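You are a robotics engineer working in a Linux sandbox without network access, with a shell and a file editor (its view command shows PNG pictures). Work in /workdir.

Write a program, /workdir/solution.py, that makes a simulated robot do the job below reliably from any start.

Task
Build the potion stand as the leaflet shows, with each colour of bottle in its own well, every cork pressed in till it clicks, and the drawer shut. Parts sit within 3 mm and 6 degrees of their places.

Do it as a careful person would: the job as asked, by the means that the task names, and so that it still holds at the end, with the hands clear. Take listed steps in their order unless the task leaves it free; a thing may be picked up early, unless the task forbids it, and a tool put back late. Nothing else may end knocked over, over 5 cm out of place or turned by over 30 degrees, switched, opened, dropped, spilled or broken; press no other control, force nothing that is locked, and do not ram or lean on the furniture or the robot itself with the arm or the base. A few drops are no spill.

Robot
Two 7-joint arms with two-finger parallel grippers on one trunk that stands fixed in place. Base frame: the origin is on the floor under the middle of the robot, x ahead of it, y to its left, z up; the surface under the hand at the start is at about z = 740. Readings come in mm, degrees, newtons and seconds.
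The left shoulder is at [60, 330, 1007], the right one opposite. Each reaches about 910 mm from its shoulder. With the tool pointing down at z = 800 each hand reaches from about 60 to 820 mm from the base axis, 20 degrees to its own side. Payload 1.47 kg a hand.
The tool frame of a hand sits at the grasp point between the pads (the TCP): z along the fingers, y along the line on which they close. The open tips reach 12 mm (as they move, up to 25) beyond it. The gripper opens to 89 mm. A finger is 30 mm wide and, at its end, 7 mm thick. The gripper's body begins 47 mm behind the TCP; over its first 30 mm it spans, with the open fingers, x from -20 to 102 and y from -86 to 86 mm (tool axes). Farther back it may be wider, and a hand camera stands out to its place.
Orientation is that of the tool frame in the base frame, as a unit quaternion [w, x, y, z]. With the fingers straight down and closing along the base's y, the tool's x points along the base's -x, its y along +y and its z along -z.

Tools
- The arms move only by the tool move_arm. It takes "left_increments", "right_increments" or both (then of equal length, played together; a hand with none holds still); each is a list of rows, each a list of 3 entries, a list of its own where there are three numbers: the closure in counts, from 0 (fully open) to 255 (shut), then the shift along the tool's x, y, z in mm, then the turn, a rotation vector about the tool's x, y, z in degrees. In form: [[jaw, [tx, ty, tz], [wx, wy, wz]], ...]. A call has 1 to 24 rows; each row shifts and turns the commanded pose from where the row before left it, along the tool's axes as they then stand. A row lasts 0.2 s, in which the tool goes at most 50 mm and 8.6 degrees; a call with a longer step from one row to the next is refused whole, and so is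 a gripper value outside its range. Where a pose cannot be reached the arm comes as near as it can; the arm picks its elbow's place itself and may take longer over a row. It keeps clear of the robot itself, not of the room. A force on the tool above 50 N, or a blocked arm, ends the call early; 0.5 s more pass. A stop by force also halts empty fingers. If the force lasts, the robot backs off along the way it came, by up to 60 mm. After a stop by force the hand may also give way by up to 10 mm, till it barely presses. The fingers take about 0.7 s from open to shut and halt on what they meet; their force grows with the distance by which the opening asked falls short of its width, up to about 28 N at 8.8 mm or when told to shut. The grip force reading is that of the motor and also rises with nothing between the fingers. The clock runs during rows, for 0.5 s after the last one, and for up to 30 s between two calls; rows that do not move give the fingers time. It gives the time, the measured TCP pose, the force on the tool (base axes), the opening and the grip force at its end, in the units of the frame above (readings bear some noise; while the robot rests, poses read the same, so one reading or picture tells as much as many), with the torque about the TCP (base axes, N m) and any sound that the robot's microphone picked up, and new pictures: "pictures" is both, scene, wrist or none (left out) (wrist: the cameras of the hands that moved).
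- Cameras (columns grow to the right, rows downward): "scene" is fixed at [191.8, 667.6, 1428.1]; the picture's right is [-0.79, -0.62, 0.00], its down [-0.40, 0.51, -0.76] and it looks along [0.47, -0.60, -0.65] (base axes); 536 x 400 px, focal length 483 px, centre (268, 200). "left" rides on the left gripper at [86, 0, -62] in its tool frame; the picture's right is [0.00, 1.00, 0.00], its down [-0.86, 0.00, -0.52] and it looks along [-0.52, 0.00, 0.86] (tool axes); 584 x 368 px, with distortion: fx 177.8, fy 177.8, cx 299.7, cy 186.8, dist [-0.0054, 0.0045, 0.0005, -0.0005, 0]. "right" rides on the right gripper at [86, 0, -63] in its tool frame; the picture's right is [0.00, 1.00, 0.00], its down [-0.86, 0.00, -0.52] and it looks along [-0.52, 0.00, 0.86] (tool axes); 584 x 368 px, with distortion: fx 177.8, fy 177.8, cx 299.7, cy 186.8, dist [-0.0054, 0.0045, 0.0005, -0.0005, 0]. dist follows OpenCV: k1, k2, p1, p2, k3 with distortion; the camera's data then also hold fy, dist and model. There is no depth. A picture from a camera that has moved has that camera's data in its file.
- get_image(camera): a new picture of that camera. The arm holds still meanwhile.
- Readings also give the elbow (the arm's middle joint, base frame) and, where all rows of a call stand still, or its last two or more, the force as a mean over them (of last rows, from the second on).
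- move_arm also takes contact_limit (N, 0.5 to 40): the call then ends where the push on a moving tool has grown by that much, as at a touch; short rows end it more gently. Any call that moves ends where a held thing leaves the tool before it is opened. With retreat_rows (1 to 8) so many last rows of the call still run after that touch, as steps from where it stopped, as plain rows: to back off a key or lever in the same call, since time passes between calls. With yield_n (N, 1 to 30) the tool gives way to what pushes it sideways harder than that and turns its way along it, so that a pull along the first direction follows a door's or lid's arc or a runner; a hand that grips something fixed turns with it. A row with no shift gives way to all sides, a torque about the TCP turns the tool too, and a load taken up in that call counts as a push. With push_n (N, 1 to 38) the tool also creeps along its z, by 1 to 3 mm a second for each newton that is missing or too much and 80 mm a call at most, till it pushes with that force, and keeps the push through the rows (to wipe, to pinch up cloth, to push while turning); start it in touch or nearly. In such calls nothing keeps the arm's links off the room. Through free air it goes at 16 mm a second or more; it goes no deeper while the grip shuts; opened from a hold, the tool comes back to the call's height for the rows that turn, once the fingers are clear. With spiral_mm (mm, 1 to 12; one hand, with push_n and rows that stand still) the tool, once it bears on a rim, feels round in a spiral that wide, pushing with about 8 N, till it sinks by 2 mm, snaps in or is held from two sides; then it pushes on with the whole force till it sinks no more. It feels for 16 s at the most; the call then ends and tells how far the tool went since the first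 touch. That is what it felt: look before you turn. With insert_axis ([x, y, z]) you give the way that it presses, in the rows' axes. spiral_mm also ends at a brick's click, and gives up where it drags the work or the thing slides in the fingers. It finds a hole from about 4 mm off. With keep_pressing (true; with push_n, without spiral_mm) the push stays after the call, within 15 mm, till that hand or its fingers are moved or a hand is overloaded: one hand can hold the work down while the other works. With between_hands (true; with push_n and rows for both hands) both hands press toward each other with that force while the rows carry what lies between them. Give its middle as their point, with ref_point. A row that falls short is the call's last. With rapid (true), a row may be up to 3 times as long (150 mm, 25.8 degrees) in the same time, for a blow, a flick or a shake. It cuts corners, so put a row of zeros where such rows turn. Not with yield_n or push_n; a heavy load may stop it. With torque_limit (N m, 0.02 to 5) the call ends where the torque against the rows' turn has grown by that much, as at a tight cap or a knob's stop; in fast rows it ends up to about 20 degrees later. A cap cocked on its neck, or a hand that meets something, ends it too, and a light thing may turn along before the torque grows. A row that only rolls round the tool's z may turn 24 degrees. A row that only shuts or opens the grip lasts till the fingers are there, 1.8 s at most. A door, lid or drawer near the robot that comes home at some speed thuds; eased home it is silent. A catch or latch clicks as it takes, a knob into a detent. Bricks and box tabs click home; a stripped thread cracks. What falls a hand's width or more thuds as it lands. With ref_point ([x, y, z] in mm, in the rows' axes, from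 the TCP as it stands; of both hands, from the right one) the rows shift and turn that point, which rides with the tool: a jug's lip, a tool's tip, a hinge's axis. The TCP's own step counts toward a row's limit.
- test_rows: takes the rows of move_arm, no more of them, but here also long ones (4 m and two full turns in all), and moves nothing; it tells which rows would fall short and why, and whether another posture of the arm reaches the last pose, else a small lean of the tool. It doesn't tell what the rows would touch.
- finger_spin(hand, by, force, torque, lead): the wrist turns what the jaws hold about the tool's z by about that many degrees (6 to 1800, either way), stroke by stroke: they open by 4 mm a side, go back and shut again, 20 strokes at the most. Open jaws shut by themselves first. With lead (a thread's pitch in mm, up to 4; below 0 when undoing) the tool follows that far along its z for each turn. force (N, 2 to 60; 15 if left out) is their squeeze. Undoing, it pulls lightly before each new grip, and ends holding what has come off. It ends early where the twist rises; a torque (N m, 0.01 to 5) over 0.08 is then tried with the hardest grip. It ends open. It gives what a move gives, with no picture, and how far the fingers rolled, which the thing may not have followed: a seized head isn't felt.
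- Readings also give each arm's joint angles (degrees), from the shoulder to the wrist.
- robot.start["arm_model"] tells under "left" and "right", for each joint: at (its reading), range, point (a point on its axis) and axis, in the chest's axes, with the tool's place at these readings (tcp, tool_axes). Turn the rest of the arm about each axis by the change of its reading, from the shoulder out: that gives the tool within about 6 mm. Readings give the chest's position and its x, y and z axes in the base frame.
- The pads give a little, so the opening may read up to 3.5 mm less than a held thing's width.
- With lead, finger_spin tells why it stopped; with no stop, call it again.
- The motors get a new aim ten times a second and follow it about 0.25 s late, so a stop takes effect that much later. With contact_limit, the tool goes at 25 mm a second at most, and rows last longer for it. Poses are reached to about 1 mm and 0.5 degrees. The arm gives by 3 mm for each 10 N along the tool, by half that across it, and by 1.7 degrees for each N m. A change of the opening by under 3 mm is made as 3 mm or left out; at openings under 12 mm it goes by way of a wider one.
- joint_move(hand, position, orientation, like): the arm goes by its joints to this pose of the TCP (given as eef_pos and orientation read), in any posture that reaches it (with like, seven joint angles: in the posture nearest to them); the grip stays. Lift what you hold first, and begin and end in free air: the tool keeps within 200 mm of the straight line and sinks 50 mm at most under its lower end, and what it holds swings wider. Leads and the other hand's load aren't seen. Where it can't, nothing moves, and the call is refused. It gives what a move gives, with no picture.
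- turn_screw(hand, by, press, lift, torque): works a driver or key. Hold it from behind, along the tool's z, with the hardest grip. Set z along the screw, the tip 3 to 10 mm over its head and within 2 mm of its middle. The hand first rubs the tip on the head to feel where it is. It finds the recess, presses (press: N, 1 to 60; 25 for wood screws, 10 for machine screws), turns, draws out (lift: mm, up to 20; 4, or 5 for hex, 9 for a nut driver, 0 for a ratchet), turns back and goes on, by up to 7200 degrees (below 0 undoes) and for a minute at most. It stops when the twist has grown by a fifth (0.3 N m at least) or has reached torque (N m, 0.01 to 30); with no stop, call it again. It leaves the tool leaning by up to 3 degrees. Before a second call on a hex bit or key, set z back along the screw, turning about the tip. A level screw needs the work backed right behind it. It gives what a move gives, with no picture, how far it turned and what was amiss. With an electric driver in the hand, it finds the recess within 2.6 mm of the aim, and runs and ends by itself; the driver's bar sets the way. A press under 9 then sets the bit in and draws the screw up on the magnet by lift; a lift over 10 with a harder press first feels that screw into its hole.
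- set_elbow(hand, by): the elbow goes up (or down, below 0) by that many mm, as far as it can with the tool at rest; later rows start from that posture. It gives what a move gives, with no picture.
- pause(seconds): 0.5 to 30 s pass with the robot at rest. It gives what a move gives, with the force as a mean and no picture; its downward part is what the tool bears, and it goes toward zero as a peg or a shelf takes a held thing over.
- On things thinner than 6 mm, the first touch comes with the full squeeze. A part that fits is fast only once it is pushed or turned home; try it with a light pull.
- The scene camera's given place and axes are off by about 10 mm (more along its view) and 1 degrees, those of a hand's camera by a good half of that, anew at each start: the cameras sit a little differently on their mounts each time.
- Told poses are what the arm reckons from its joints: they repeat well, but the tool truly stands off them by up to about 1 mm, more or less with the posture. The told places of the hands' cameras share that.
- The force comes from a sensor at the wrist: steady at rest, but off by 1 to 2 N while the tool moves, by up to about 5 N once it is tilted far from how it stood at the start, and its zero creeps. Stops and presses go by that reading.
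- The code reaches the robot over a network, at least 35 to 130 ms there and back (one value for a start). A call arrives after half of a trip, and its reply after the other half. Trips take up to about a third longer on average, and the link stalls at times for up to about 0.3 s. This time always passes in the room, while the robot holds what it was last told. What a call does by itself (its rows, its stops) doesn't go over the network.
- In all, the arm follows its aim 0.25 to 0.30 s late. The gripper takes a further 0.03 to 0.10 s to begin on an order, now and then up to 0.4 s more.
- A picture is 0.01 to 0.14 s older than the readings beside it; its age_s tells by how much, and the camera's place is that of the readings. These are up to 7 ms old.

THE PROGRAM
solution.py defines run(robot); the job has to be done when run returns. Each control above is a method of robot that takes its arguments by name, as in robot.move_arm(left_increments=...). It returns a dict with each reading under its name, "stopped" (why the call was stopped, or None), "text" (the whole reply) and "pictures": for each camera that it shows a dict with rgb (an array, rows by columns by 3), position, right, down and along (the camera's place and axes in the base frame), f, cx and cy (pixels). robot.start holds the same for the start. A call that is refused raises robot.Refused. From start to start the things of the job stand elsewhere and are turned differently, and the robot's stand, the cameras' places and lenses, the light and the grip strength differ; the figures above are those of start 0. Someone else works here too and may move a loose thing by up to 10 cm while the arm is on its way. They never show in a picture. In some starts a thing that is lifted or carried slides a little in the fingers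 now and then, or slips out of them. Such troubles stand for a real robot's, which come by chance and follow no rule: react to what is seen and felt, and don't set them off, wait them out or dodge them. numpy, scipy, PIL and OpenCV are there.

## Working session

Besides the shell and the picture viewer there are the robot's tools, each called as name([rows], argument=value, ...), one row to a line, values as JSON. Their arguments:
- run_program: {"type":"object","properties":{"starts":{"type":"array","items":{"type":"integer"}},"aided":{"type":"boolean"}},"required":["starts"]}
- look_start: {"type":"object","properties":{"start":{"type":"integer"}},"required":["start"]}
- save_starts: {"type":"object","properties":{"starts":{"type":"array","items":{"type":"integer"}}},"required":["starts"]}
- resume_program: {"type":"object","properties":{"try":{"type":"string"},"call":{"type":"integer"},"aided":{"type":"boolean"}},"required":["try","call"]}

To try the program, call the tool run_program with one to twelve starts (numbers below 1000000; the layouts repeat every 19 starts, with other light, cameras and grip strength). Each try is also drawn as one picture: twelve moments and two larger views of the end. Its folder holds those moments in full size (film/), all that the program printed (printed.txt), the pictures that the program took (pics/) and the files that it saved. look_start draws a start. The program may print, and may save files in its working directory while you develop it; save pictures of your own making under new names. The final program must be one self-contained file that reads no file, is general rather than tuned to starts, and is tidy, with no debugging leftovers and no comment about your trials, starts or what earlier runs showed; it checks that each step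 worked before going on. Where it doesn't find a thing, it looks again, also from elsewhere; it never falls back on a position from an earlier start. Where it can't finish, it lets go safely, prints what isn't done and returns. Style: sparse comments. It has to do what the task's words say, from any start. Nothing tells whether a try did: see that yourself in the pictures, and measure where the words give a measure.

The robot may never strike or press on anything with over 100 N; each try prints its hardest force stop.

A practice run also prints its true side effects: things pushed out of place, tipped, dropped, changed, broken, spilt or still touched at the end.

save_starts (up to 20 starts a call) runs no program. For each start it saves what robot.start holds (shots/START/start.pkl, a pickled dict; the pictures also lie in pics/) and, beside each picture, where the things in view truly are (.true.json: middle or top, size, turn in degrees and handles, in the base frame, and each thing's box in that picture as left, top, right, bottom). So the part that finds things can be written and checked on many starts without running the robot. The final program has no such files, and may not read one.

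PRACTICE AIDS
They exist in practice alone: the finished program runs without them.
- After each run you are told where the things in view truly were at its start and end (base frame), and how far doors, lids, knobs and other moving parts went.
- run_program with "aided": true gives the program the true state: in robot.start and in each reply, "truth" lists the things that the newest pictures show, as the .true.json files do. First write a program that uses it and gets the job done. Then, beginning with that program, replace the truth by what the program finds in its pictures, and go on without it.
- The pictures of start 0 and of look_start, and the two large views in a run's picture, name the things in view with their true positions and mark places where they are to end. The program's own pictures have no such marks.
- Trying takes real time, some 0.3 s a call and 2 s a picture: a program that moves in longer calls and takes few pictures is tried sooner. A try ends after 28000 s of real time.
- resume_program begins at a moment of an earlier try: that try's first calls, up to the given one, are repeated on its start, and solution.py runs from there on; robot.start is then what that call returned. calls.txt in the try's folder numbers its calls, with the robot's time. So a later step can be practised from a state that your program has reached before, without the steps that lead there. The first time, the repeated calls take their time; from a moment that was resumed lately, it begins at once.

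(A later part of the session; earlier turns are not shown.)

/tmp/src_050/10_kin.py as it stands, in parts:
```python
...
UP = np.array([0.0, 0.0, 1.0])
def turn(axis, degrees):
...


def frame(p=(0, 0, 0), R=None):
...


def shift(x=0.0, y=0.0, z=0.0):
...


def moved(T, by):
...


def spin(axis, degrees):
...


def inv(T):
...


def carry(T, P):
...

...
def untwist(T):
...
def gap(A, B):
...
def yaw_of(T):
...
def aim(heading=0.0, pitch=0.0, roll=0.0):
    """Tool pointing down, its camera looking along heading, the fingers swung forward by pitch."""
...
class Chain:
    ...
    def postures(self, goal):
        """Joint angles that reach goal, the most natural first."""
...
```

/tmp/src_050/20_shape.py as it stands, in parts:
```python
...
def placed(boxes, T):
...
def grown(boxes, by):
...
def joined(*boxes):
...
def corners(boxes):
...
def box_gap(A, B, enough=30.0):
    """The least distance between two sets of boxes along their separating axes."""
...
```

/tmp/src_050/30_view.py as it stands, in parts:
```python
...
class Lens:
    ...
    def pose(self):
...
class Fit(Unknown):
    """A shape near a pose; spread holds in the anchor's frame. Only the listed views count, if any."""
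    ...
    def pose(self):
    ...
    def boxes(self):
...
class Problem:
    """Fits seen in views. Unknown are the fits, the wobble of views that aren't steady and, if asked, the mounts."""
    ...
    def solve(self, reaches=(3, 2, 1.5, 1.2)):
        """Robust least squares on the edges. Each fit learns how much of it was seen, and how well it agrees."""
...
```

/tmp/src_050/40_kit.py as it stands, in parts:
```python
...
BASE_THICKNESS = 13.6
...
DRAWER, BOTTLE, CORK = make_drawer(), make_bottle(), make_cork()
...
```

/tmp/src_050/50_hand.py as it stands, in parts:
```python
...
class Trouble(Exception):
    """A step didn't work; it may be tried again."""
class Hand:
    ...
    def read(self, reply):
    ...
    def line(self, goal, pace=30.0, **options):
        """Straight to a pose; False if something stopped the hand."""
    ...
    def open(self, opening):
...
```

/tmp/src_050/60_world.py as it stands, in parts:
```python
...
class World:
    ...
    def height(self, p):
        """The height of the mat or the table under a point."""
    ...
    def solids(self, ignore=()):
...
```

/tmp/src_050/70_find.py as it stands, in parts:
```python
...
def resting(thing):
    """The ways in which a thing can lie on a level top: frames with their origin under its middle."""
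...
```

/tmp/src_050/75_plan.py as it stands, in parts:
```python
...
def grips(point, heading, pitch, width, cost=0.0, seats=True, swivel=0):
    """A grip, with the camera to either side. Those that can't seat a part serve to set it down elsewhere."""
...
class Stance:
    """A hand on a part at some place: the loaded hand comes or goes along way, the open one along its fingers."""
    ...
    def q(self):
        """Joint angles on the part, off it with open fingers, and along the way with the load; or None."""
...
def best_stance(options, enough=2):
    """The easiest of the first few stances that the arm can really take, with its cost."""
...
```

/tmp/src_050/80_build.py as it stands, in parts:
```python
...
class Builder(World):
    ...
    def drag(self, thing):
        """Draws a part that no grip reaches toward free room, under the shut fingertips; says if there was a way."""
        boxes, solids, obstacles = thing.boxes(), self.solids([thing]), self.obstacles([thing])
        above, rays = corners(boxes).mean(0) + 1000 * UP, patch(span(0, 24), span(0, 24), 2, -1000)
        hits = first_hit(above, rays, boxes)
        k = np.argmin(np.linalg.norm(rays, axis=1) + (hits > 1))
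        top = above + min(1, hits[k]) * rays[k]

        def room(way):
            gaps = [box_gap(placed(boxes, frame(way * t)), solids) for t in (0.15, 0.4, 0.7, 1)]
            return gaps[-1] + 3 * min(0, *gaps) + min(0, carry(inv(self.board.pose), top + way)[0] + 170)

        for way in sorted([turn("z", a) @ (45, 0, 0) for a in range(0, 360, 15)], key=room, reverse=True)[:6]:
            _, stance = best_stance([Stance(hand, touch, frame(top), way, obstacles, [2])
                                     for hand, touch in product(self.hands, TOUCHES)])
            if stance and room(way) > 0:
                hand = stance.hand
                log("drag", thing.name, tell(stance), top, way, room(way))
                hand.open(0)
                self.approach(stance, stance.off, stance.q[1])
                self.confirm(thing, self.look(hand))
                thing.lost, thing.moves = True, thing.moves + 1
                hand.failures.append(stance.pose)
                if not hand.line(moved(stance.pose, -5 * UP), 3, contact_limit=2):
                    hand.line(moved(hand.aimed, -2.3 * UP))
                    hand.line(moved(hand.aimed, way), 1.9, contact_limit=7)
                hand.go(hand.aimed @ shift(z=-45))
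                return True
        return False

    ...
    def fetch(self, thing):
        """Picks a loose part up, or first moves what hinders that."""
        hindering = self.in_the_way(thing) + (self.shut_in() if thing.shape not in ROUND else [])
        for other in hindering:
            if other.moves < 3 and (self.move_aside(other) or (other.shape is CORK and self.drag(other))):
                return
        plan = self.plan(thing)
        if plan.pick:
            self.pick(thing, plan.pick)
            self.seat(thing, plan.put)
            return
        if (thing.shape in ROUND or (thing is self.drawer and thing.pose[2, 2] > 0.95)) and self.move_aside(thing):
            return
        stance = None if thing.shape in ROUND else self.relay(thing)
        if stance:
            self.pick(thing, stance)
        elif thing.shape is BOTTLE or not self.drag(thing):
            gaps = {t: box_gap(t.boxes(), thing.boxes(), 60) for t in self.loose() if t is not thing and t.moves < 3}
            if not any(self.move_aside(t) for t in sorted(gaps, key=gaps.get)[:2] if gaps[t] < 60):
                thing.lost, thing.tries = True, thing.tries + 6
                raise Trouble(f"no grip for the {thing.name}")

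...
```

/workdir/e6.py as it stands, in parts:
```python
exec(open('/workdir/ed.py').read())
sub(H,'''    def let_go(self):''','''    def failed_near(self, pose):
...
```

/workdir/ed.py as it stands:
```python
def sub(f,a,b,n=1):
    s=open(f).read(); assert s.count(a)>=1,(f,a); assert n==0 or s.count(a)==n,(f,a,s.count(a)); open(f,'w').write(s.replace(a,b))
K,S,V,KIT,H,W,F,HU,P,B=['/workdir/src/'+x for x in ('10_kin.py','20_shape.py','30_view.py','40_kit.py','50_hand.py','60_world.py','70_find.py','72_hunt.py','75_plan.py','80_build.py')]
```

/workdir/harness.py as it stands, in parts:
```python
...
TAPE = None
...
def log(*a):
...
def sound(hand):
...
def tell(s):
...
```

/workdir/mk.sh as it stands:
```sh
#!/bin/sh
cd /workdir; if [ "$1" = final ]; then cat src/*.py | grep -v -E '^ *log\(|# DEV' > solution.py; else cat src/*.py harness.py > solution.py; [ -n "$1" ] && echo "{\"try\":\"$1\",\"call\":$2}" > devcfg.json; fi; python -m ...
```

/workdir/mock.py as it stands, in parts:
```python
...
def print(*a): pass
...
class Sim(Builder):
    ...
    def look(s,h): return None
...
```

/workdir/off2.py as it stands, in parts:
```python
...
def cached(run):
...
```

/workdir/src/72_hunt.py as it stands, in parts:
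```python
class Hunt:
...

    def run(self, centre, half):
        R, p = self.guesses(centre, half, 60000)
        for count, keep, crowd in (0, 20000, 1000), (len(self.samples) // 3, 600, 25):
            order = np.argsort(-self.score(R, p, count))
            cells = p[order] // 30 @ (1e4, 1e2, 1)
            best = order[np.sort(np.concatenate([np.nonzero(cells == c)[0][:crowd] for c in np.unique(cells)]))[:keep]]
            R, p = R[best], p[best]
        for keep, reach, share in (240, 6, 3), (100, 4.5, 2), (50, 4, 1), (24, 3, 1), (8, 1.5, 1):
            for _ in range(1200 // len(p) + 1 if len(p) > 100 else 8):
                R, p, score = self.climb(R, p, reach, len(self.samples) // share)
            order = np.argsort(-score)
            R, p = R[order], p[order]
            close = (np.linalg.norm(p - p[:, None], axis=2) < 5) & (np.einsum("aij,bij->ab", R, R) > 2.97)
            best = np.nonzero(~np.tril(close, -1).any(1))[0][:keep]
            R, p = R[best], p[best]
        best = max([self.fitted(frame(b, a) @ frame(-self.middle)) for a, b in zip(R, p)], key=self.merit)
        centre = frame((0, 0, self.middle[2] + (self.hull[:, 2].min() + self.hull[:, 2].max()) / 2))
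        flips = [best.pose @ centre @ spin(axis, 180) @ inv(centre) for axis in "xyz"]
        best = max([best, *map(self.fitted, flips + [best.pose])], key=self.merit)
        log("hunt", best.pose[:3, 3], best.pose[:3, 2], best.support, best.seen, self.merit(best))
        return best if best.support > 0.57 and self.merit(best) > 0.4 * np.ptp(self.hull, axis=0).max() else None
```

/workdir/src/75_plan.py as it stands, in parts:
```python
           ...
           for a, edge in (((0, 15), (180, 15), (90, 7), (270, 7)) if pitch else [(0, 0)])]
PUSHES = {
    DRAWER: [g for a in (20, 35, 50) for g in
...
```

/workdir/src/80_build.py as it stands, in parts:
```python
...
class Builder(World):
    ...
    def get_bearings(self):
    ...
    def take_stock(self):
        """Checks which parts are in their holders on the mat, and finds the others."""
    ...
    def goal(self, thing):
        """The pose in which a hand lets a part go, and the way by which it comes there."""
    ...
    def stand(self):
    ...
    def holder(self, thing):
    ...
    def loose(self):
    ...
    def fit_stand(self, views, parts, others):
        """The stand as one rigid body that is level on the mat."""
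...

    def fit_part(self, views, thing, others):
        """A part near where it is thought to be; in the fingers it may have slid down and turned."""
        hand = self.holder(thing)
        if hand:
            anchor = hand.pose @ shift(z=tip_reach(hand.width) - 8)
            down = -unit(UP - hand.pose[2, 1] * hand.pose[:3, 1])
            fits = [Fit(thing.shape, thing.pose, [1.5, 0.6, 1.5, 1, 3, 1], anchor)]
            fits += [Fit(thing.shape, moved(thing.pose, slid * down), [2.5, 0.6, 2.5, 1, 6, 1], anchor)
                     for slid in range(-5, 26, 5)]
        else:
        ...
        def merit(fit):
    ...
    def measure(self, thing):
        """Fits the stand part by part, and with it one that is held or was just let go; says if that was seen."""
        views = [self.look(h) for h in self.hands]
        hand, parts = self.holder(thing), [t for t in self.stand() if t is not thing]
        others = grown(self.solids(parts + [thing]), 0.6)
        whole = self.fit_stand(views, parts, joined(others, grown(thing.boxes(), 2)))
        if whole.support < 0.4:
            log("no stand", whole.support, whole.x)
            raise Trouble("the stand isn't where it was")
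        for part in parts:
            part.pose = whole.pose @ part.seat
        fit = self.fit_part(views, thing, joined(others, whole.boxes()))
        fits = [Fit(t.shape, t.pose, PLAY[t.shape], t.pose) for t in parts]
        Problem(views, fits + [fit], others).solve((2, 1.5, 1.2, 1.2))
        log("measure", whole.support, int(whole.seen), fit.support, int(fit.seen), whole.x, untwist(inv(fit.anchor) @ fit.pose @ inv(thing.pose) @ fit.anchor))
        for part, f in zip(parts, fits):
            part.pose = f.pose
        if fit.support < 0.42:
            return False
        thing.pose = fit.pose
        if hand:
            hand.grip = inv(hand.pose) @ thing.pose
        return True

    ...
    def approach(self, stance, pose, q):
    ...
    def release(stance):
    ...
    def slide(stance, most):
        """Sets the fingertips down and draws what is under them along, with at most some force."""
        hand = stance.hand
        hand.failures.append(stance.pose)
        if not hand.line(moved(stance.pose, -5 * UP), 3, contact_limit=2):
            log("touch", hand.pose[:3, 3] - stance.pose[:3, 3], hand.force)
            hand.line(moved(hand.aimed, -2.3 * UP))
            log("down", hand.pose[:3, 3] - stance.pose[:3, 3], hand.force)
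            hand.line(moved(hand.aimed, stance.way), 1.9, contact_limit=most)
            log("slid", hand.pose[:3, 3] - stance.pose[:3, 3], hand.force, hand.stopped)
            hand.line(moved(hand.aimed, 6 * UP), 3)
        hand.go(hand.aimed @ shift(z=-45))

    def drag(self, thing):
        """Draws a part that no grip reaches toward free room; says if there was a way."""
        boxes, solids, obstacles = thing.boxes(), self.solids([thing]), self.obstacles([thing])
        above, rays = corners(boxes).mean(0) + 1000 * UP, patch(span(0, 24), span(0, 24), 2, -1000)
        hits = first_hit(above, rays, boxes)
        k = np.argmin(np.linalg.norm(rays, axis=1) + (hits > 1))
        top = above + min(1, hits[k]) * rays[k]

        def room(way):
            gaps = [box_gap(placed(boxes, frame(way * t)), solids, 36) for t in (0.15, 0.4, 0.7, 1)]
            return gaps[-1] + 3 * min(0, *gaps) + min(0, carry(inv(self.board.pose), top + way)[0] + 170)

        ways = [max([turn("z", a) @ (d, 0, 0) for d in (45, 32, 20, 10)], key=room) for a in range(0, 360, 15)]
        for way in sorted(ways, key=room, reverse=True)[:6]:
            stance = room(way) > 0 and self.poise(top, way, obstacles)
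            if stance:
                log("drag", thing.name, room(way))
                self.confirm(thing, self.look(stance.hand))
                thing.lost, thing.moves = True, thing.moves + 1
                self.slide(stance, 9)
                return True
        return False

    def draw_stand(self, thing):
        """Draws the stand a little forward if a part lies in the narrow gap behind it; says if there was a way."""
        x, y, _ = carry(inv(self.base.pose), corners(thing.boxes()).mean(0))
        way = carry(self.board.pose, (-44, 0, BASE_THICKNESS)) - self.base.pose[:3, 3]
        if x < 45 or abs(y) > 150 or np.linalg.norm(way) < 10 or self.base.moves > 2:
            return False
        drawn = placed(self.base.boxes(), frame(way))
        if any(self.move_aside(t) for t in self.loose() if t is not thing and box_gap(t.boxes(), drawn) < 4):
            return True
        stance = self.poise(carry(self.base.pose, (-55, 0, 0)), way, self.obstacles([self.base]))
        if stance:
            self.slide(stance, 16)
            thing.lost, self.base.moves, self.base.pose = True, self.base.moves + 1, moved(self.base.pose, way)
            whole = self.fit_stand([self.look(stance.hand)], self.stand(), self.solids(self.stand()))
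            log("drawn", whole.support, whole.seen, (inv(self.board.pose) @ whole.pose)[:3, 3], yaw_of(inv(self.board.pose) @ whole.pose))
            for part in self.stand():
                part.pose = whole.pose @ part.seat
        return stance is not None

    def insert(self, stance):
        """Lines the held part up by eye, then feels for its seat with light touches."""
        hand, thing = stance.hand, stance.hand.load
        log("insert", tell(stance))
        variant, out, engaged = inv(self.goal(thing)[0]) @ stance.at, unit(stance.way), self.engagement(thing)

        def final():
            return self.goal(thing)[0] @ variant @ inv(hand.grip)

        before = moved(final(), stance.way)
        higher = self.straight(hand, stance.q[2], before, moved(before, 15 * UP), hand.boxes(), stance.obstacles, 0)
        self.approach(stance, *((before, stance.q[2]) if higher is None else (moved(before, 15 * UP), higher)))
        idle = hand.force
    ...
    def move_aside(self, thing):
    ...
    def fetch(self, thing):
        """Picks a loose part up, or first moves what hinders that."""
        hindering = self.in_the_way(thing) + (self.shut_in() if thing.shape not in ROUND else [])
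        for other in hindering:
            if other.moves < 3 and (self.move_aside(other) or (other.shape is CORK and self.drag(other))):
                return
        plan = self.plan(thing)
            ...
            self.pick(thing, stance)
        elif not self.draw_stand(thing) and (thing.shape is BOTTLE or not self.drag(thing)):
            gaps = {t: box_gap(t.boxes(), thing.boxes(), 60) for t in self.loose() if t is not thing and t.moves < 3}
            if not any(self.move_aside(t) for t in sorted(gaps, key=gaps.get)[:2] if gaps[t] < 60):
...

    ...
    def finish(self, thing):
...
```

```bash
cd /workdir; cp /tmp/src_050/80_build.py /tmp/b050.py; cp src/80_build.py /tmp/b052.py; cp /tmp/b050.py src/80_build.py
cat > /tmp/e.py <<'EOF'
exec(open('/workdir/ed.py').read())
sub(B,'''"""Draws a part that no grip reaches toward free room, under the shut fingertips; says if there was a way."""''','''"""Draws a part that no grip reaches toward free room, under the shut fingertips; says if there was a way."""''')
sub(B,'''frame(way * t)), solids) for t in (0.15, 0.4, 0.7, 1)]''','''frame(way * t)), solids, 36) for t in (0.15, 0.4, 0.7, 1)]''')
sub(B,'''        for way in sorted([turn("z", a) @ (45, 0, 0) for a in range(0, 360, 15)], key=room, reverse=True)[:6]:
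''','''        ways = [max([turn("z", a) @ (d, 0, 0) for d in (45, 32, 20, 10)], key=room) for a in range(0, 360, 15)]
        for way in sorted(ways, key=room, reverse=True)[:6]:
''')
sub(B,'''                    hand.line(moved(hand.aimed, way), 1.9, contact_limit=7)
''','''                    log("down", hand.pose[:3, 3] - stance.pose[:3, 3], hand.force)
                    hand.line(moved(hand.aimed, way), 1.9, contact_limit=9)
                    log("slid", hand.pose[:3, 3] - stance.pose[:3, 3], hand.force, hand.stopped)
                    hand.line(moved(hand.aimed, 6 * UP), 3)
''')
sub(B,'''    def insert(self, stance):
''','''    def draw_stand(self, thing):
        """Draws the stand forward by a post if a part lies in the narrow gap behind it; says if there was a way."""
        x, y, _ = carry(inv(self.base.pose), corners(thing.boxes()).mean(0))
        way = (carry(self.board.pose, (-44, 0, 0)) - self.base.pose[:3, 3]) * (1, 1, 0)
        if x < 45 or abs(y) > 150 or np.linalg.norm(way) < 10 or self.base.moves > 2:
            return False
        drawn, obstacles = placed(self.base.boxes(), frame(way)), self.obstacles(self.stand())
        if any(self.move_aside(t) for t in self.loose() if t is not thing and box_gap(t.boxes(), drawn) < 4):
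            return True
        _, stance = best_stance([Stance(hand, grip, side.pose, way, obstacles, [20])
                                 for hand, grip, side in product(self.hands, POST_GRIPS, self.sides) if side.done])
        if stance:
            hand, post = stance.hand, inv(self.base.pose) @ stance.pose
            log("draw", tell(stance), way)
            hand.open(stance.opening)
            self.approach(stance, stance.off, stance.q[1])
            self.find_stand([self.look(hand)])
            thing.lost, self.base.moves = True, self.base.moves + 1
            if gap(self.base.pose @ post, stance.pose)[0] < 10 and hand.line(self.base.pose @ post, contact_limit=4):
                hand.open(0)
                log("post", hand.opening, hand.force)
                hand.line(moved(hand.aimed, way), 1.9, contact_limit=12)
                log("pulled", hand.pose[:3, 3] - stance.pose[:3, 3], hand.force, hand.stopped, sound(hand))
                self.base.pose = moved(self.base.pose, (hand.pose - stance.pose)[:3, 3])
            self.release(stance)
            self.find_stand([self.look(hand)])
            log("drawn", (inv(self.board.pose) @ self.base.pose)[:3, 3], yaw_of(inv(self.board.pose) @ self.base.pose))
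        return stance is not None

    def insert(self, stance):
''')
sub(B,'''        elif thing.shape is BOTTLE or not self.drag(thing):
''','''        elif not self.draw_stand(thing) and (thing.shape is BOTTLE or not self.drag(thing)):
''')
sub(B,'''    def fit_part(self, views, thing, others):
''','''    def find_stand(self, views, apart=None):
        """Brings the stand's place up to date; one part may be kept apart from it."""
        parts = [t for t in self.stand() if t is not apart]
        others = grown(self.solids(parts + [apart]), 0.6)
        whole = self.fit_stand(views, parts, joined(others, grown(apart.boxes(), 2)) if apart else others)
        log("stand", whole.support, int(whole.seen), whole.x)
        if whole.support < 0.4:
            raise Trouble("the stand isn't where it was")
        for part in parts:
            part.pose = whole.pose @ part.seat
        return parts, others

    def fit_part(self, views, thing, others):
''')
sub(B,'''        views = [self.look(h) for h in self.hands]
        hand, parts = self.holder(thing), [t for t in self.stand() if t is not thing]
        others = grown(self.solids(parts + [thing]), 0.6)
        whole = self.fit_stand(views, parts, joined(others, grown(thing.boxes(), 2)))
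        if whole.support < 0.4:
            log("no stand", whole.support, whole.x)
            raise Trouble("the stand isn't where it was")
        for part in parts:
            part.pose = whole.pose @ part.seat
        fit = self.fit_part(views, thing, joined(others, whole.boxes()))
''','''        hand, views = self.holder(thing), [self.look(h) for h in self.hands]
        parts, others = self.find_stand(views, thing)
        fit = self.fit_part(views, thing, joined(others, *[t.boxes() for t in parts]))
''')
sub(B,'''        log("measure", whole.support, int(whole.seen), fit.support, int(fit.seen), whole.x, untwist(''','''        log("measure", fit.support, int(fit.seen), untwist(''')
sub(P,'''PUSHES = {''','''POST_GRIPS = [g for pitch in (0, -20, 20) for g in grips((42.5, 0, 126), 90, pitch, 14.6, abs(pitch) / 20, False)]
PUSHES = {''')
sub(HU,'''    def run(self, centre, half):
''','''    def levelled(self, fit):
        """A fit laid level on the bench, if it nearly lies so and looks about as good then."""
        for rest in resting(self.thing):
            T = fit.pose @ inv(rest)
            level = shift(*T[:2, 3], self.world.height(T[:3, 3])) @ spin("z", yaw_of(T))
            if T[2, 2] > 0.985 and gap(T, level)[0] < 6:
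                new = Fit(fit.shape, level @ rest, [3, 3, 0.2, 0.2, 0.2, 4], level)
                Problem(self.views, [new], grown(self.others, 1), steady=True).solve()
                log("levelled", untwist(inv(level) @ T), fit.support, new.support, box_gap(new.boxes(), self.others))
                if new.support > fit.support - 0.1 and box_gap(new.boxes(), self.others) > -2:
                    return new
        return fit

    def run(self, centre, half):
''')
sub(HU,'''        return best if best.support > 0.57 and self.merit(best) > 0.4 * np.ptp(self.hull, axis=0).max() else None
''','''        sure = best.support > 0.57 and self.merit(best) > 0.4 * np.ptp(self.hull, axis=0).max()
        return self.levelled(best) if sure else None
''')
EOF
python /tmp/e.py; grep -n "def compound" -A12 src/20_shape.py; grep -n "class Fit" -A32 src/30_view.py; sed -n 80,140p harness.py; grep -n "def box_gap" -A22 src/20_shape.py
```

```text
139:def compound(parts):
140-    """One rigid shape out of (shape, pose) pairs."""
141-    s = Shape(*[placed(shape.boxes, T) for shape, T in parts])
142-    s.samples = np.concatenate([shape.samples @ T[:3, :3].T + np.outer((1, 0, 0, 0), T[:3, 3]) for shape, T in parts])
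143-    s.styles = np.concatenate([shape.styles for shape, _ in parts])
144-    return s
137:class Fit(Unknown):
138-    """A shape near a pose; spread holds in the anchor's frame. Only the listed views count, if any."""
139-
140-    def __init__(self, shape, pose, spread, anchor=None, views=None):
141-        super().__init__(spread)
142-        self.shape, self.guess, self.views = shape, pose, views
143-        self.anchor = frame(pose[:3, 3]) if anchor is None else anchor
144-        self.support = self.seen = 0.0
145-
146-    @property
147-    def pose(self):
148-        return self.anchor @ twist(self.x) @ inv(self.anchor) @ self.guess
149-
150-    def boxes(self):
151-        return placed(grown(self.shape.boxes, 0.6), self.pose)
152-
153-    def scatter(self, views, others=joined(), rounds=5, count=300):
154-        """Random search for the start of the fit."""
155-        rng = np.random.default_rng(0)
156-        width = self.spread.copy()
157-        for _ in range(rounds):
158-            X = self.x + rng.normal(size=(count, 6)) * width * (np.arange(count) > 0)[:, None]
159-            R = self.anchor[:3, :3] @ Rotation.from_rotvec(np.radians(X[:, 3:])).as_matrix()
160-            score, total = -0.004 * ((X / self.spread) ** 2).sum(1), 1e-9
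161-            matches = np.zeros(count)
162-            for view in self.views or views:
163-                P, _, normal, _, weight = view.outline(self.shape, self.pose, others, 250)
164-                P = carry(inv(self.anchor @ twist(self.x)), P)
165-                matches += view.match(P @ R.transpose(0, 2, 1) + carry(self.anchor, X[:, None, :3]), normal, weight)
166-                total += weight.sum()
167-            elite = X[np.argsort(-score - matches / total)[:count // 15]]
168-            self.x, width = elite[0], 0.75 * elite.std(0) + 0.2 * width
169-
    _snap(s, 'look', h.side, _state(s), [])
    return v
def _state(s): return [(t.name, None if t.pose is None else t.pose.copy(), t.lost, t.placed) for t in s.things]
def _snap(s, kind, name, pre, wob):
    if TAPE and TAPE.robot:
        with open('states.pkl', 'ab') as f:
            _pk.dump(dict(kind=kind, n=TAPE.n, thing=name, pre=pre, post=_state(s), wob=wob, white=[h.white for h in s.hands],
                          hands=[(h.pose, h.q, h.opening, h.mount.x, h.load and h.load.name, h.width) for h in s.hands]), f)
def _measure(s, thing, *a, **k):
    pre = _state(s)
    try: return _om(s, thing, *a, **k)
    finally: _snap(s, 'measure', thing and thing.name, pre, [v.wobble.x for v in _views])
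World.look, Builder.measure = _look, _measure
58:def box_gap(A, B, enough=30.0):
59-    """The least distance between two sets of boxes along their separating axes."""
60-    i, j = np.nonzero(point_gaps(A[:, 3], B) - np.linalg.norm(A[:, 4], axis=1)[:, None] < enough)
61-    a, b = A[i], B[j]
62-    R = np.einsum("nik,njk->ijn", a[:, :3], b[:, :3], order="C")
63-    t = np.einsum("nik,nk->in", a[:, :3], b[:, 3] - a[:, 3], order="C")[:, None]
64-    S, p, q, u, v = np.abs(R), a[:, 4].T[:, None], b[:, 4].T, [1, 2, 0], [2, 0, 1]
65-    faces = np.maximum(np.abs(t[:, 0]) - p[:, 0] - (S * q).sum(1), np.abs((t * R).sum(0)) - q - (S * p).sum(0))
66-    skew = np.abs(t[v] * R[u] - t[u] * R[v]) - p[u] * S[v] - p[v] * S[u] - q[u] * S[:, v] - q[v] * S[:, u]
67-    skew = np.where(S < 0.99999, skew / np.sqrt(np.maximum(1 - R * R, 1e-9)), -np.inf)
68-    return np.maximum(faces.max(0), skew.max((0, 1))).min(initial=enough)
69-
70-
71-def rectangle(x, y):
72-    return [(x[0], y[0]), (x[1], y[0]), (x[1], y[1]), (x[0], y[1])]
73-
74-
75-def circle(x, y, r, n=24):
76-    return [(x + r * np.cos(a), y + r * np.sin(a)) for a in np.arange(n) * 2 * np.pi / n]
77-
78-
79-class Shape:
80-    """Edge samples for the cameras, and boxes for occlusion and clearance.
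```

```bash
cd /workdir; cat > /tmp/e.py <<'EOF'
exec(open('/workdir/ed.py').read())
sub(B,'''    def find_stand(self, views, apart=None):
        """Brings the stand's place up to date; one part may be kept apart from it."""
        parts = [t for t in self.stand() if t is not apart]
        others = grown(self.solids(parts + [apart]), 0.6)
        whole = self.fit_stand(views, parts, joined(others, grown(apart.boxes(), 2)) if apart else others)
''','''    def find_stand(self, views, *apart):
        """Brings the place of the stand's parts up to date, all but those kept apart; returns them."""
        parts = [t for t in self.stand() if t not in apart]
        others = joined(grown(self.solids([*parts, *apart]), 0.6), *[grown(t.boxes(), 2) for t in apart])
        whole = self.fit_stand(views, parts, others)
''')
sub(B,'''        return parts, others
''','''        return parts
''')
sub(B,'''        parts, others = self.find_stand(views, thing)
        fit = self.fit_part(views, thing, joined(others, *[t.boxes() for t in parts]))
''','''        parts = self.find_stand(views, thing)
        fit = self.fit_part(views, thing, grown(self.solids([thing]), 0.6))
''')
sub(B,'''        Problem(views, fits + [fit], others).solve((2, 1.5, 1.2, 1.2))''','''        Problem(views, fits + [fit], grown(self.solids([*parts, thing]), 0.6)).solve((2, 1.5, 1.2, 1.2))''')
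sub(B,'''        drawn, obstacles = placed(self.base.boxes(), frame(way)), self.obstacles(self.stand())
''','''        drawn = placed(self.base.boxes(), frame(way))
''')
sub(B,'''Stance(hand, grip, side.pose, way, obstacles, [20])''','''Stance(hand, grip, side.pose, np.zeros(3), self.obstacles([side]), [20])''')
EOF
python /tmp/e.py
cat > hook.py <<'EOF'
_rng = np.random.default_rng(int(abs(TAPE.start["left_eef_pos"][0] * 1000 + TAPE.start["right_eef_pos"][1] * 10)) + 1)
_oi, _done = Builder.insert, []
def _insert(s, stance):
    hand, thing = stance.hand, stance.hand.load
    if thing is s.sign and not _done:
        _done.append(1)
        variant = inv(s.goal(thing)[0]) @ stance.at
        before = moved(s.goal(thing)[0] @ variant @ inv(hand.grip), stance.way)
        s.approach(stance, before, stance.q[2])
        off, tilt = np.array([_rng.uniform(20, 45), _rng.uniform(-35, 35), 8]), _rng.choice([-1, 1]) * _rng.uniform(12, 28)
        c = frame(thing.pose[:3, 3])
        hand.line(moved(c @ spin("y", tilt) @ inv(c) @ hand.aimed, s.base.pose[:3, :3] @ off))
        log("DROP", off, tilt); print("drop", off, tilt)
        hand.open(hand.width + 24); hand.open(0)
    return _oi(s, stance)
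Builder.insert = _insert
def _build(s):
    s.get_bearings(); s.take_stock()
    for thing in s.parts[:5]: s.finish(thing)
Builder.build = _build
EOF
./mk.sh; cat > t122.py <<'EOF'
exec(open('d.py').read()); exec(open('off2.py').read())
for run in sys.argv[1:]:
  b,V=cached(run); print(b.board.pose[:3,3])
  for t in b.parts: t.lost=True
  for h in b.hands:
    x,y,z=h.chain.points[0]; h.pose=h.aimed=shift(x+170,y*1.7,z+80)@aim(0); h.q=h.chain.postures(h.pose)[0]; h.open=lambda o:None
  def stop(stance,pose,q): raise Trouble('would approach')
  b.approach=stop
  s=b.sign
  for dx in (0,60,100):
    b.board.pose=shift(dx if dx<100 else 40,0,0)@b.board.pose
    b.base.pose=b.board.pose@shift(0,0,BASE_THICKNESS)
    for t in [*b.sides,*b.shelves]:
        t.pose=b.base.pose@t.seat; t.placed=t.done=True; t.lost=False
    s.pose=b.board.pose@shift(90,0,0)@resting(s)[0]; s.lost=False; t=time.time()
    try: b.fetch(s)
    except Trouble as e: print(b.board.pose[0,3],e,time.time()-t)
EOF
OMP_NUM_THREADS=1 python t122.py 049_start131 049_start119; OMP_NUM_THREADS=1 python t120.py 049_start131
```

```text
 [587.73  51.7  746.2 ]
draw l tilt0 az-82 cam-0.0 room8.0 +20 [-44.    0.3  -0. ]
 587.73 would approach 0.15
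draw l tilt0 az-82 cam-0.0 room8.0 +20 [-44.    0.3  -0. ]
 647.73 would approach 0.09
draw l tilt20 az-90 cam0.3 room8.0 +20 [-44.    0.3  -0. ]
 687.73 would approach 0.15
 [528.27  72.47 745.93]
draw l tilt0 az33 cam-0.0 room8.0 +20 [-44.    0.9  -0. ]
 528.27 would approach 0.09
draw l tilt0 az33 cam0.0 room8.0 +20 [-44.    0.9  -0. ]
 588.27 would approach 0.12
draw l tilt0 az33 cam-0.0 room8.0 +20 [-44.    0.9  -0. ]
 628.27 would approach 0.13
 [587.73  51.7  746.2 ]
draw l tilt0 az-82 cam-0.0 room8.0 +20 [-44.    0.3  -0. ]
 0 90 0 would approach 0.15
drag sign l tilt0 az0 cam0.0 room2.4 +2 [683.1 107.  749.2] [-31.8 -31.8   0. ] 25.68
 44 99 56 would approach 0.42
drag sign l tilt0 az0 cam0.0 room1.5 +2 [683.6  51.  749.2] [-32.   0.   0.] 32.25
 44 100 0 would approach 0.59
pick sign r tilt0 az-82 cam-0.0 room1.0 +16
 44 84 -30 would approach 3.48
drag sign l tilt0 az0 cam0.0 room2.8 +2 [643.7  61.3 749.2] [8.7 5.  0. ] 32.33
 44 60 10 would approach 0.22
pick sign r tilt0 az-82 cam-0.0 room1.0 +16
 44 56 -40 would approach 1.91
```

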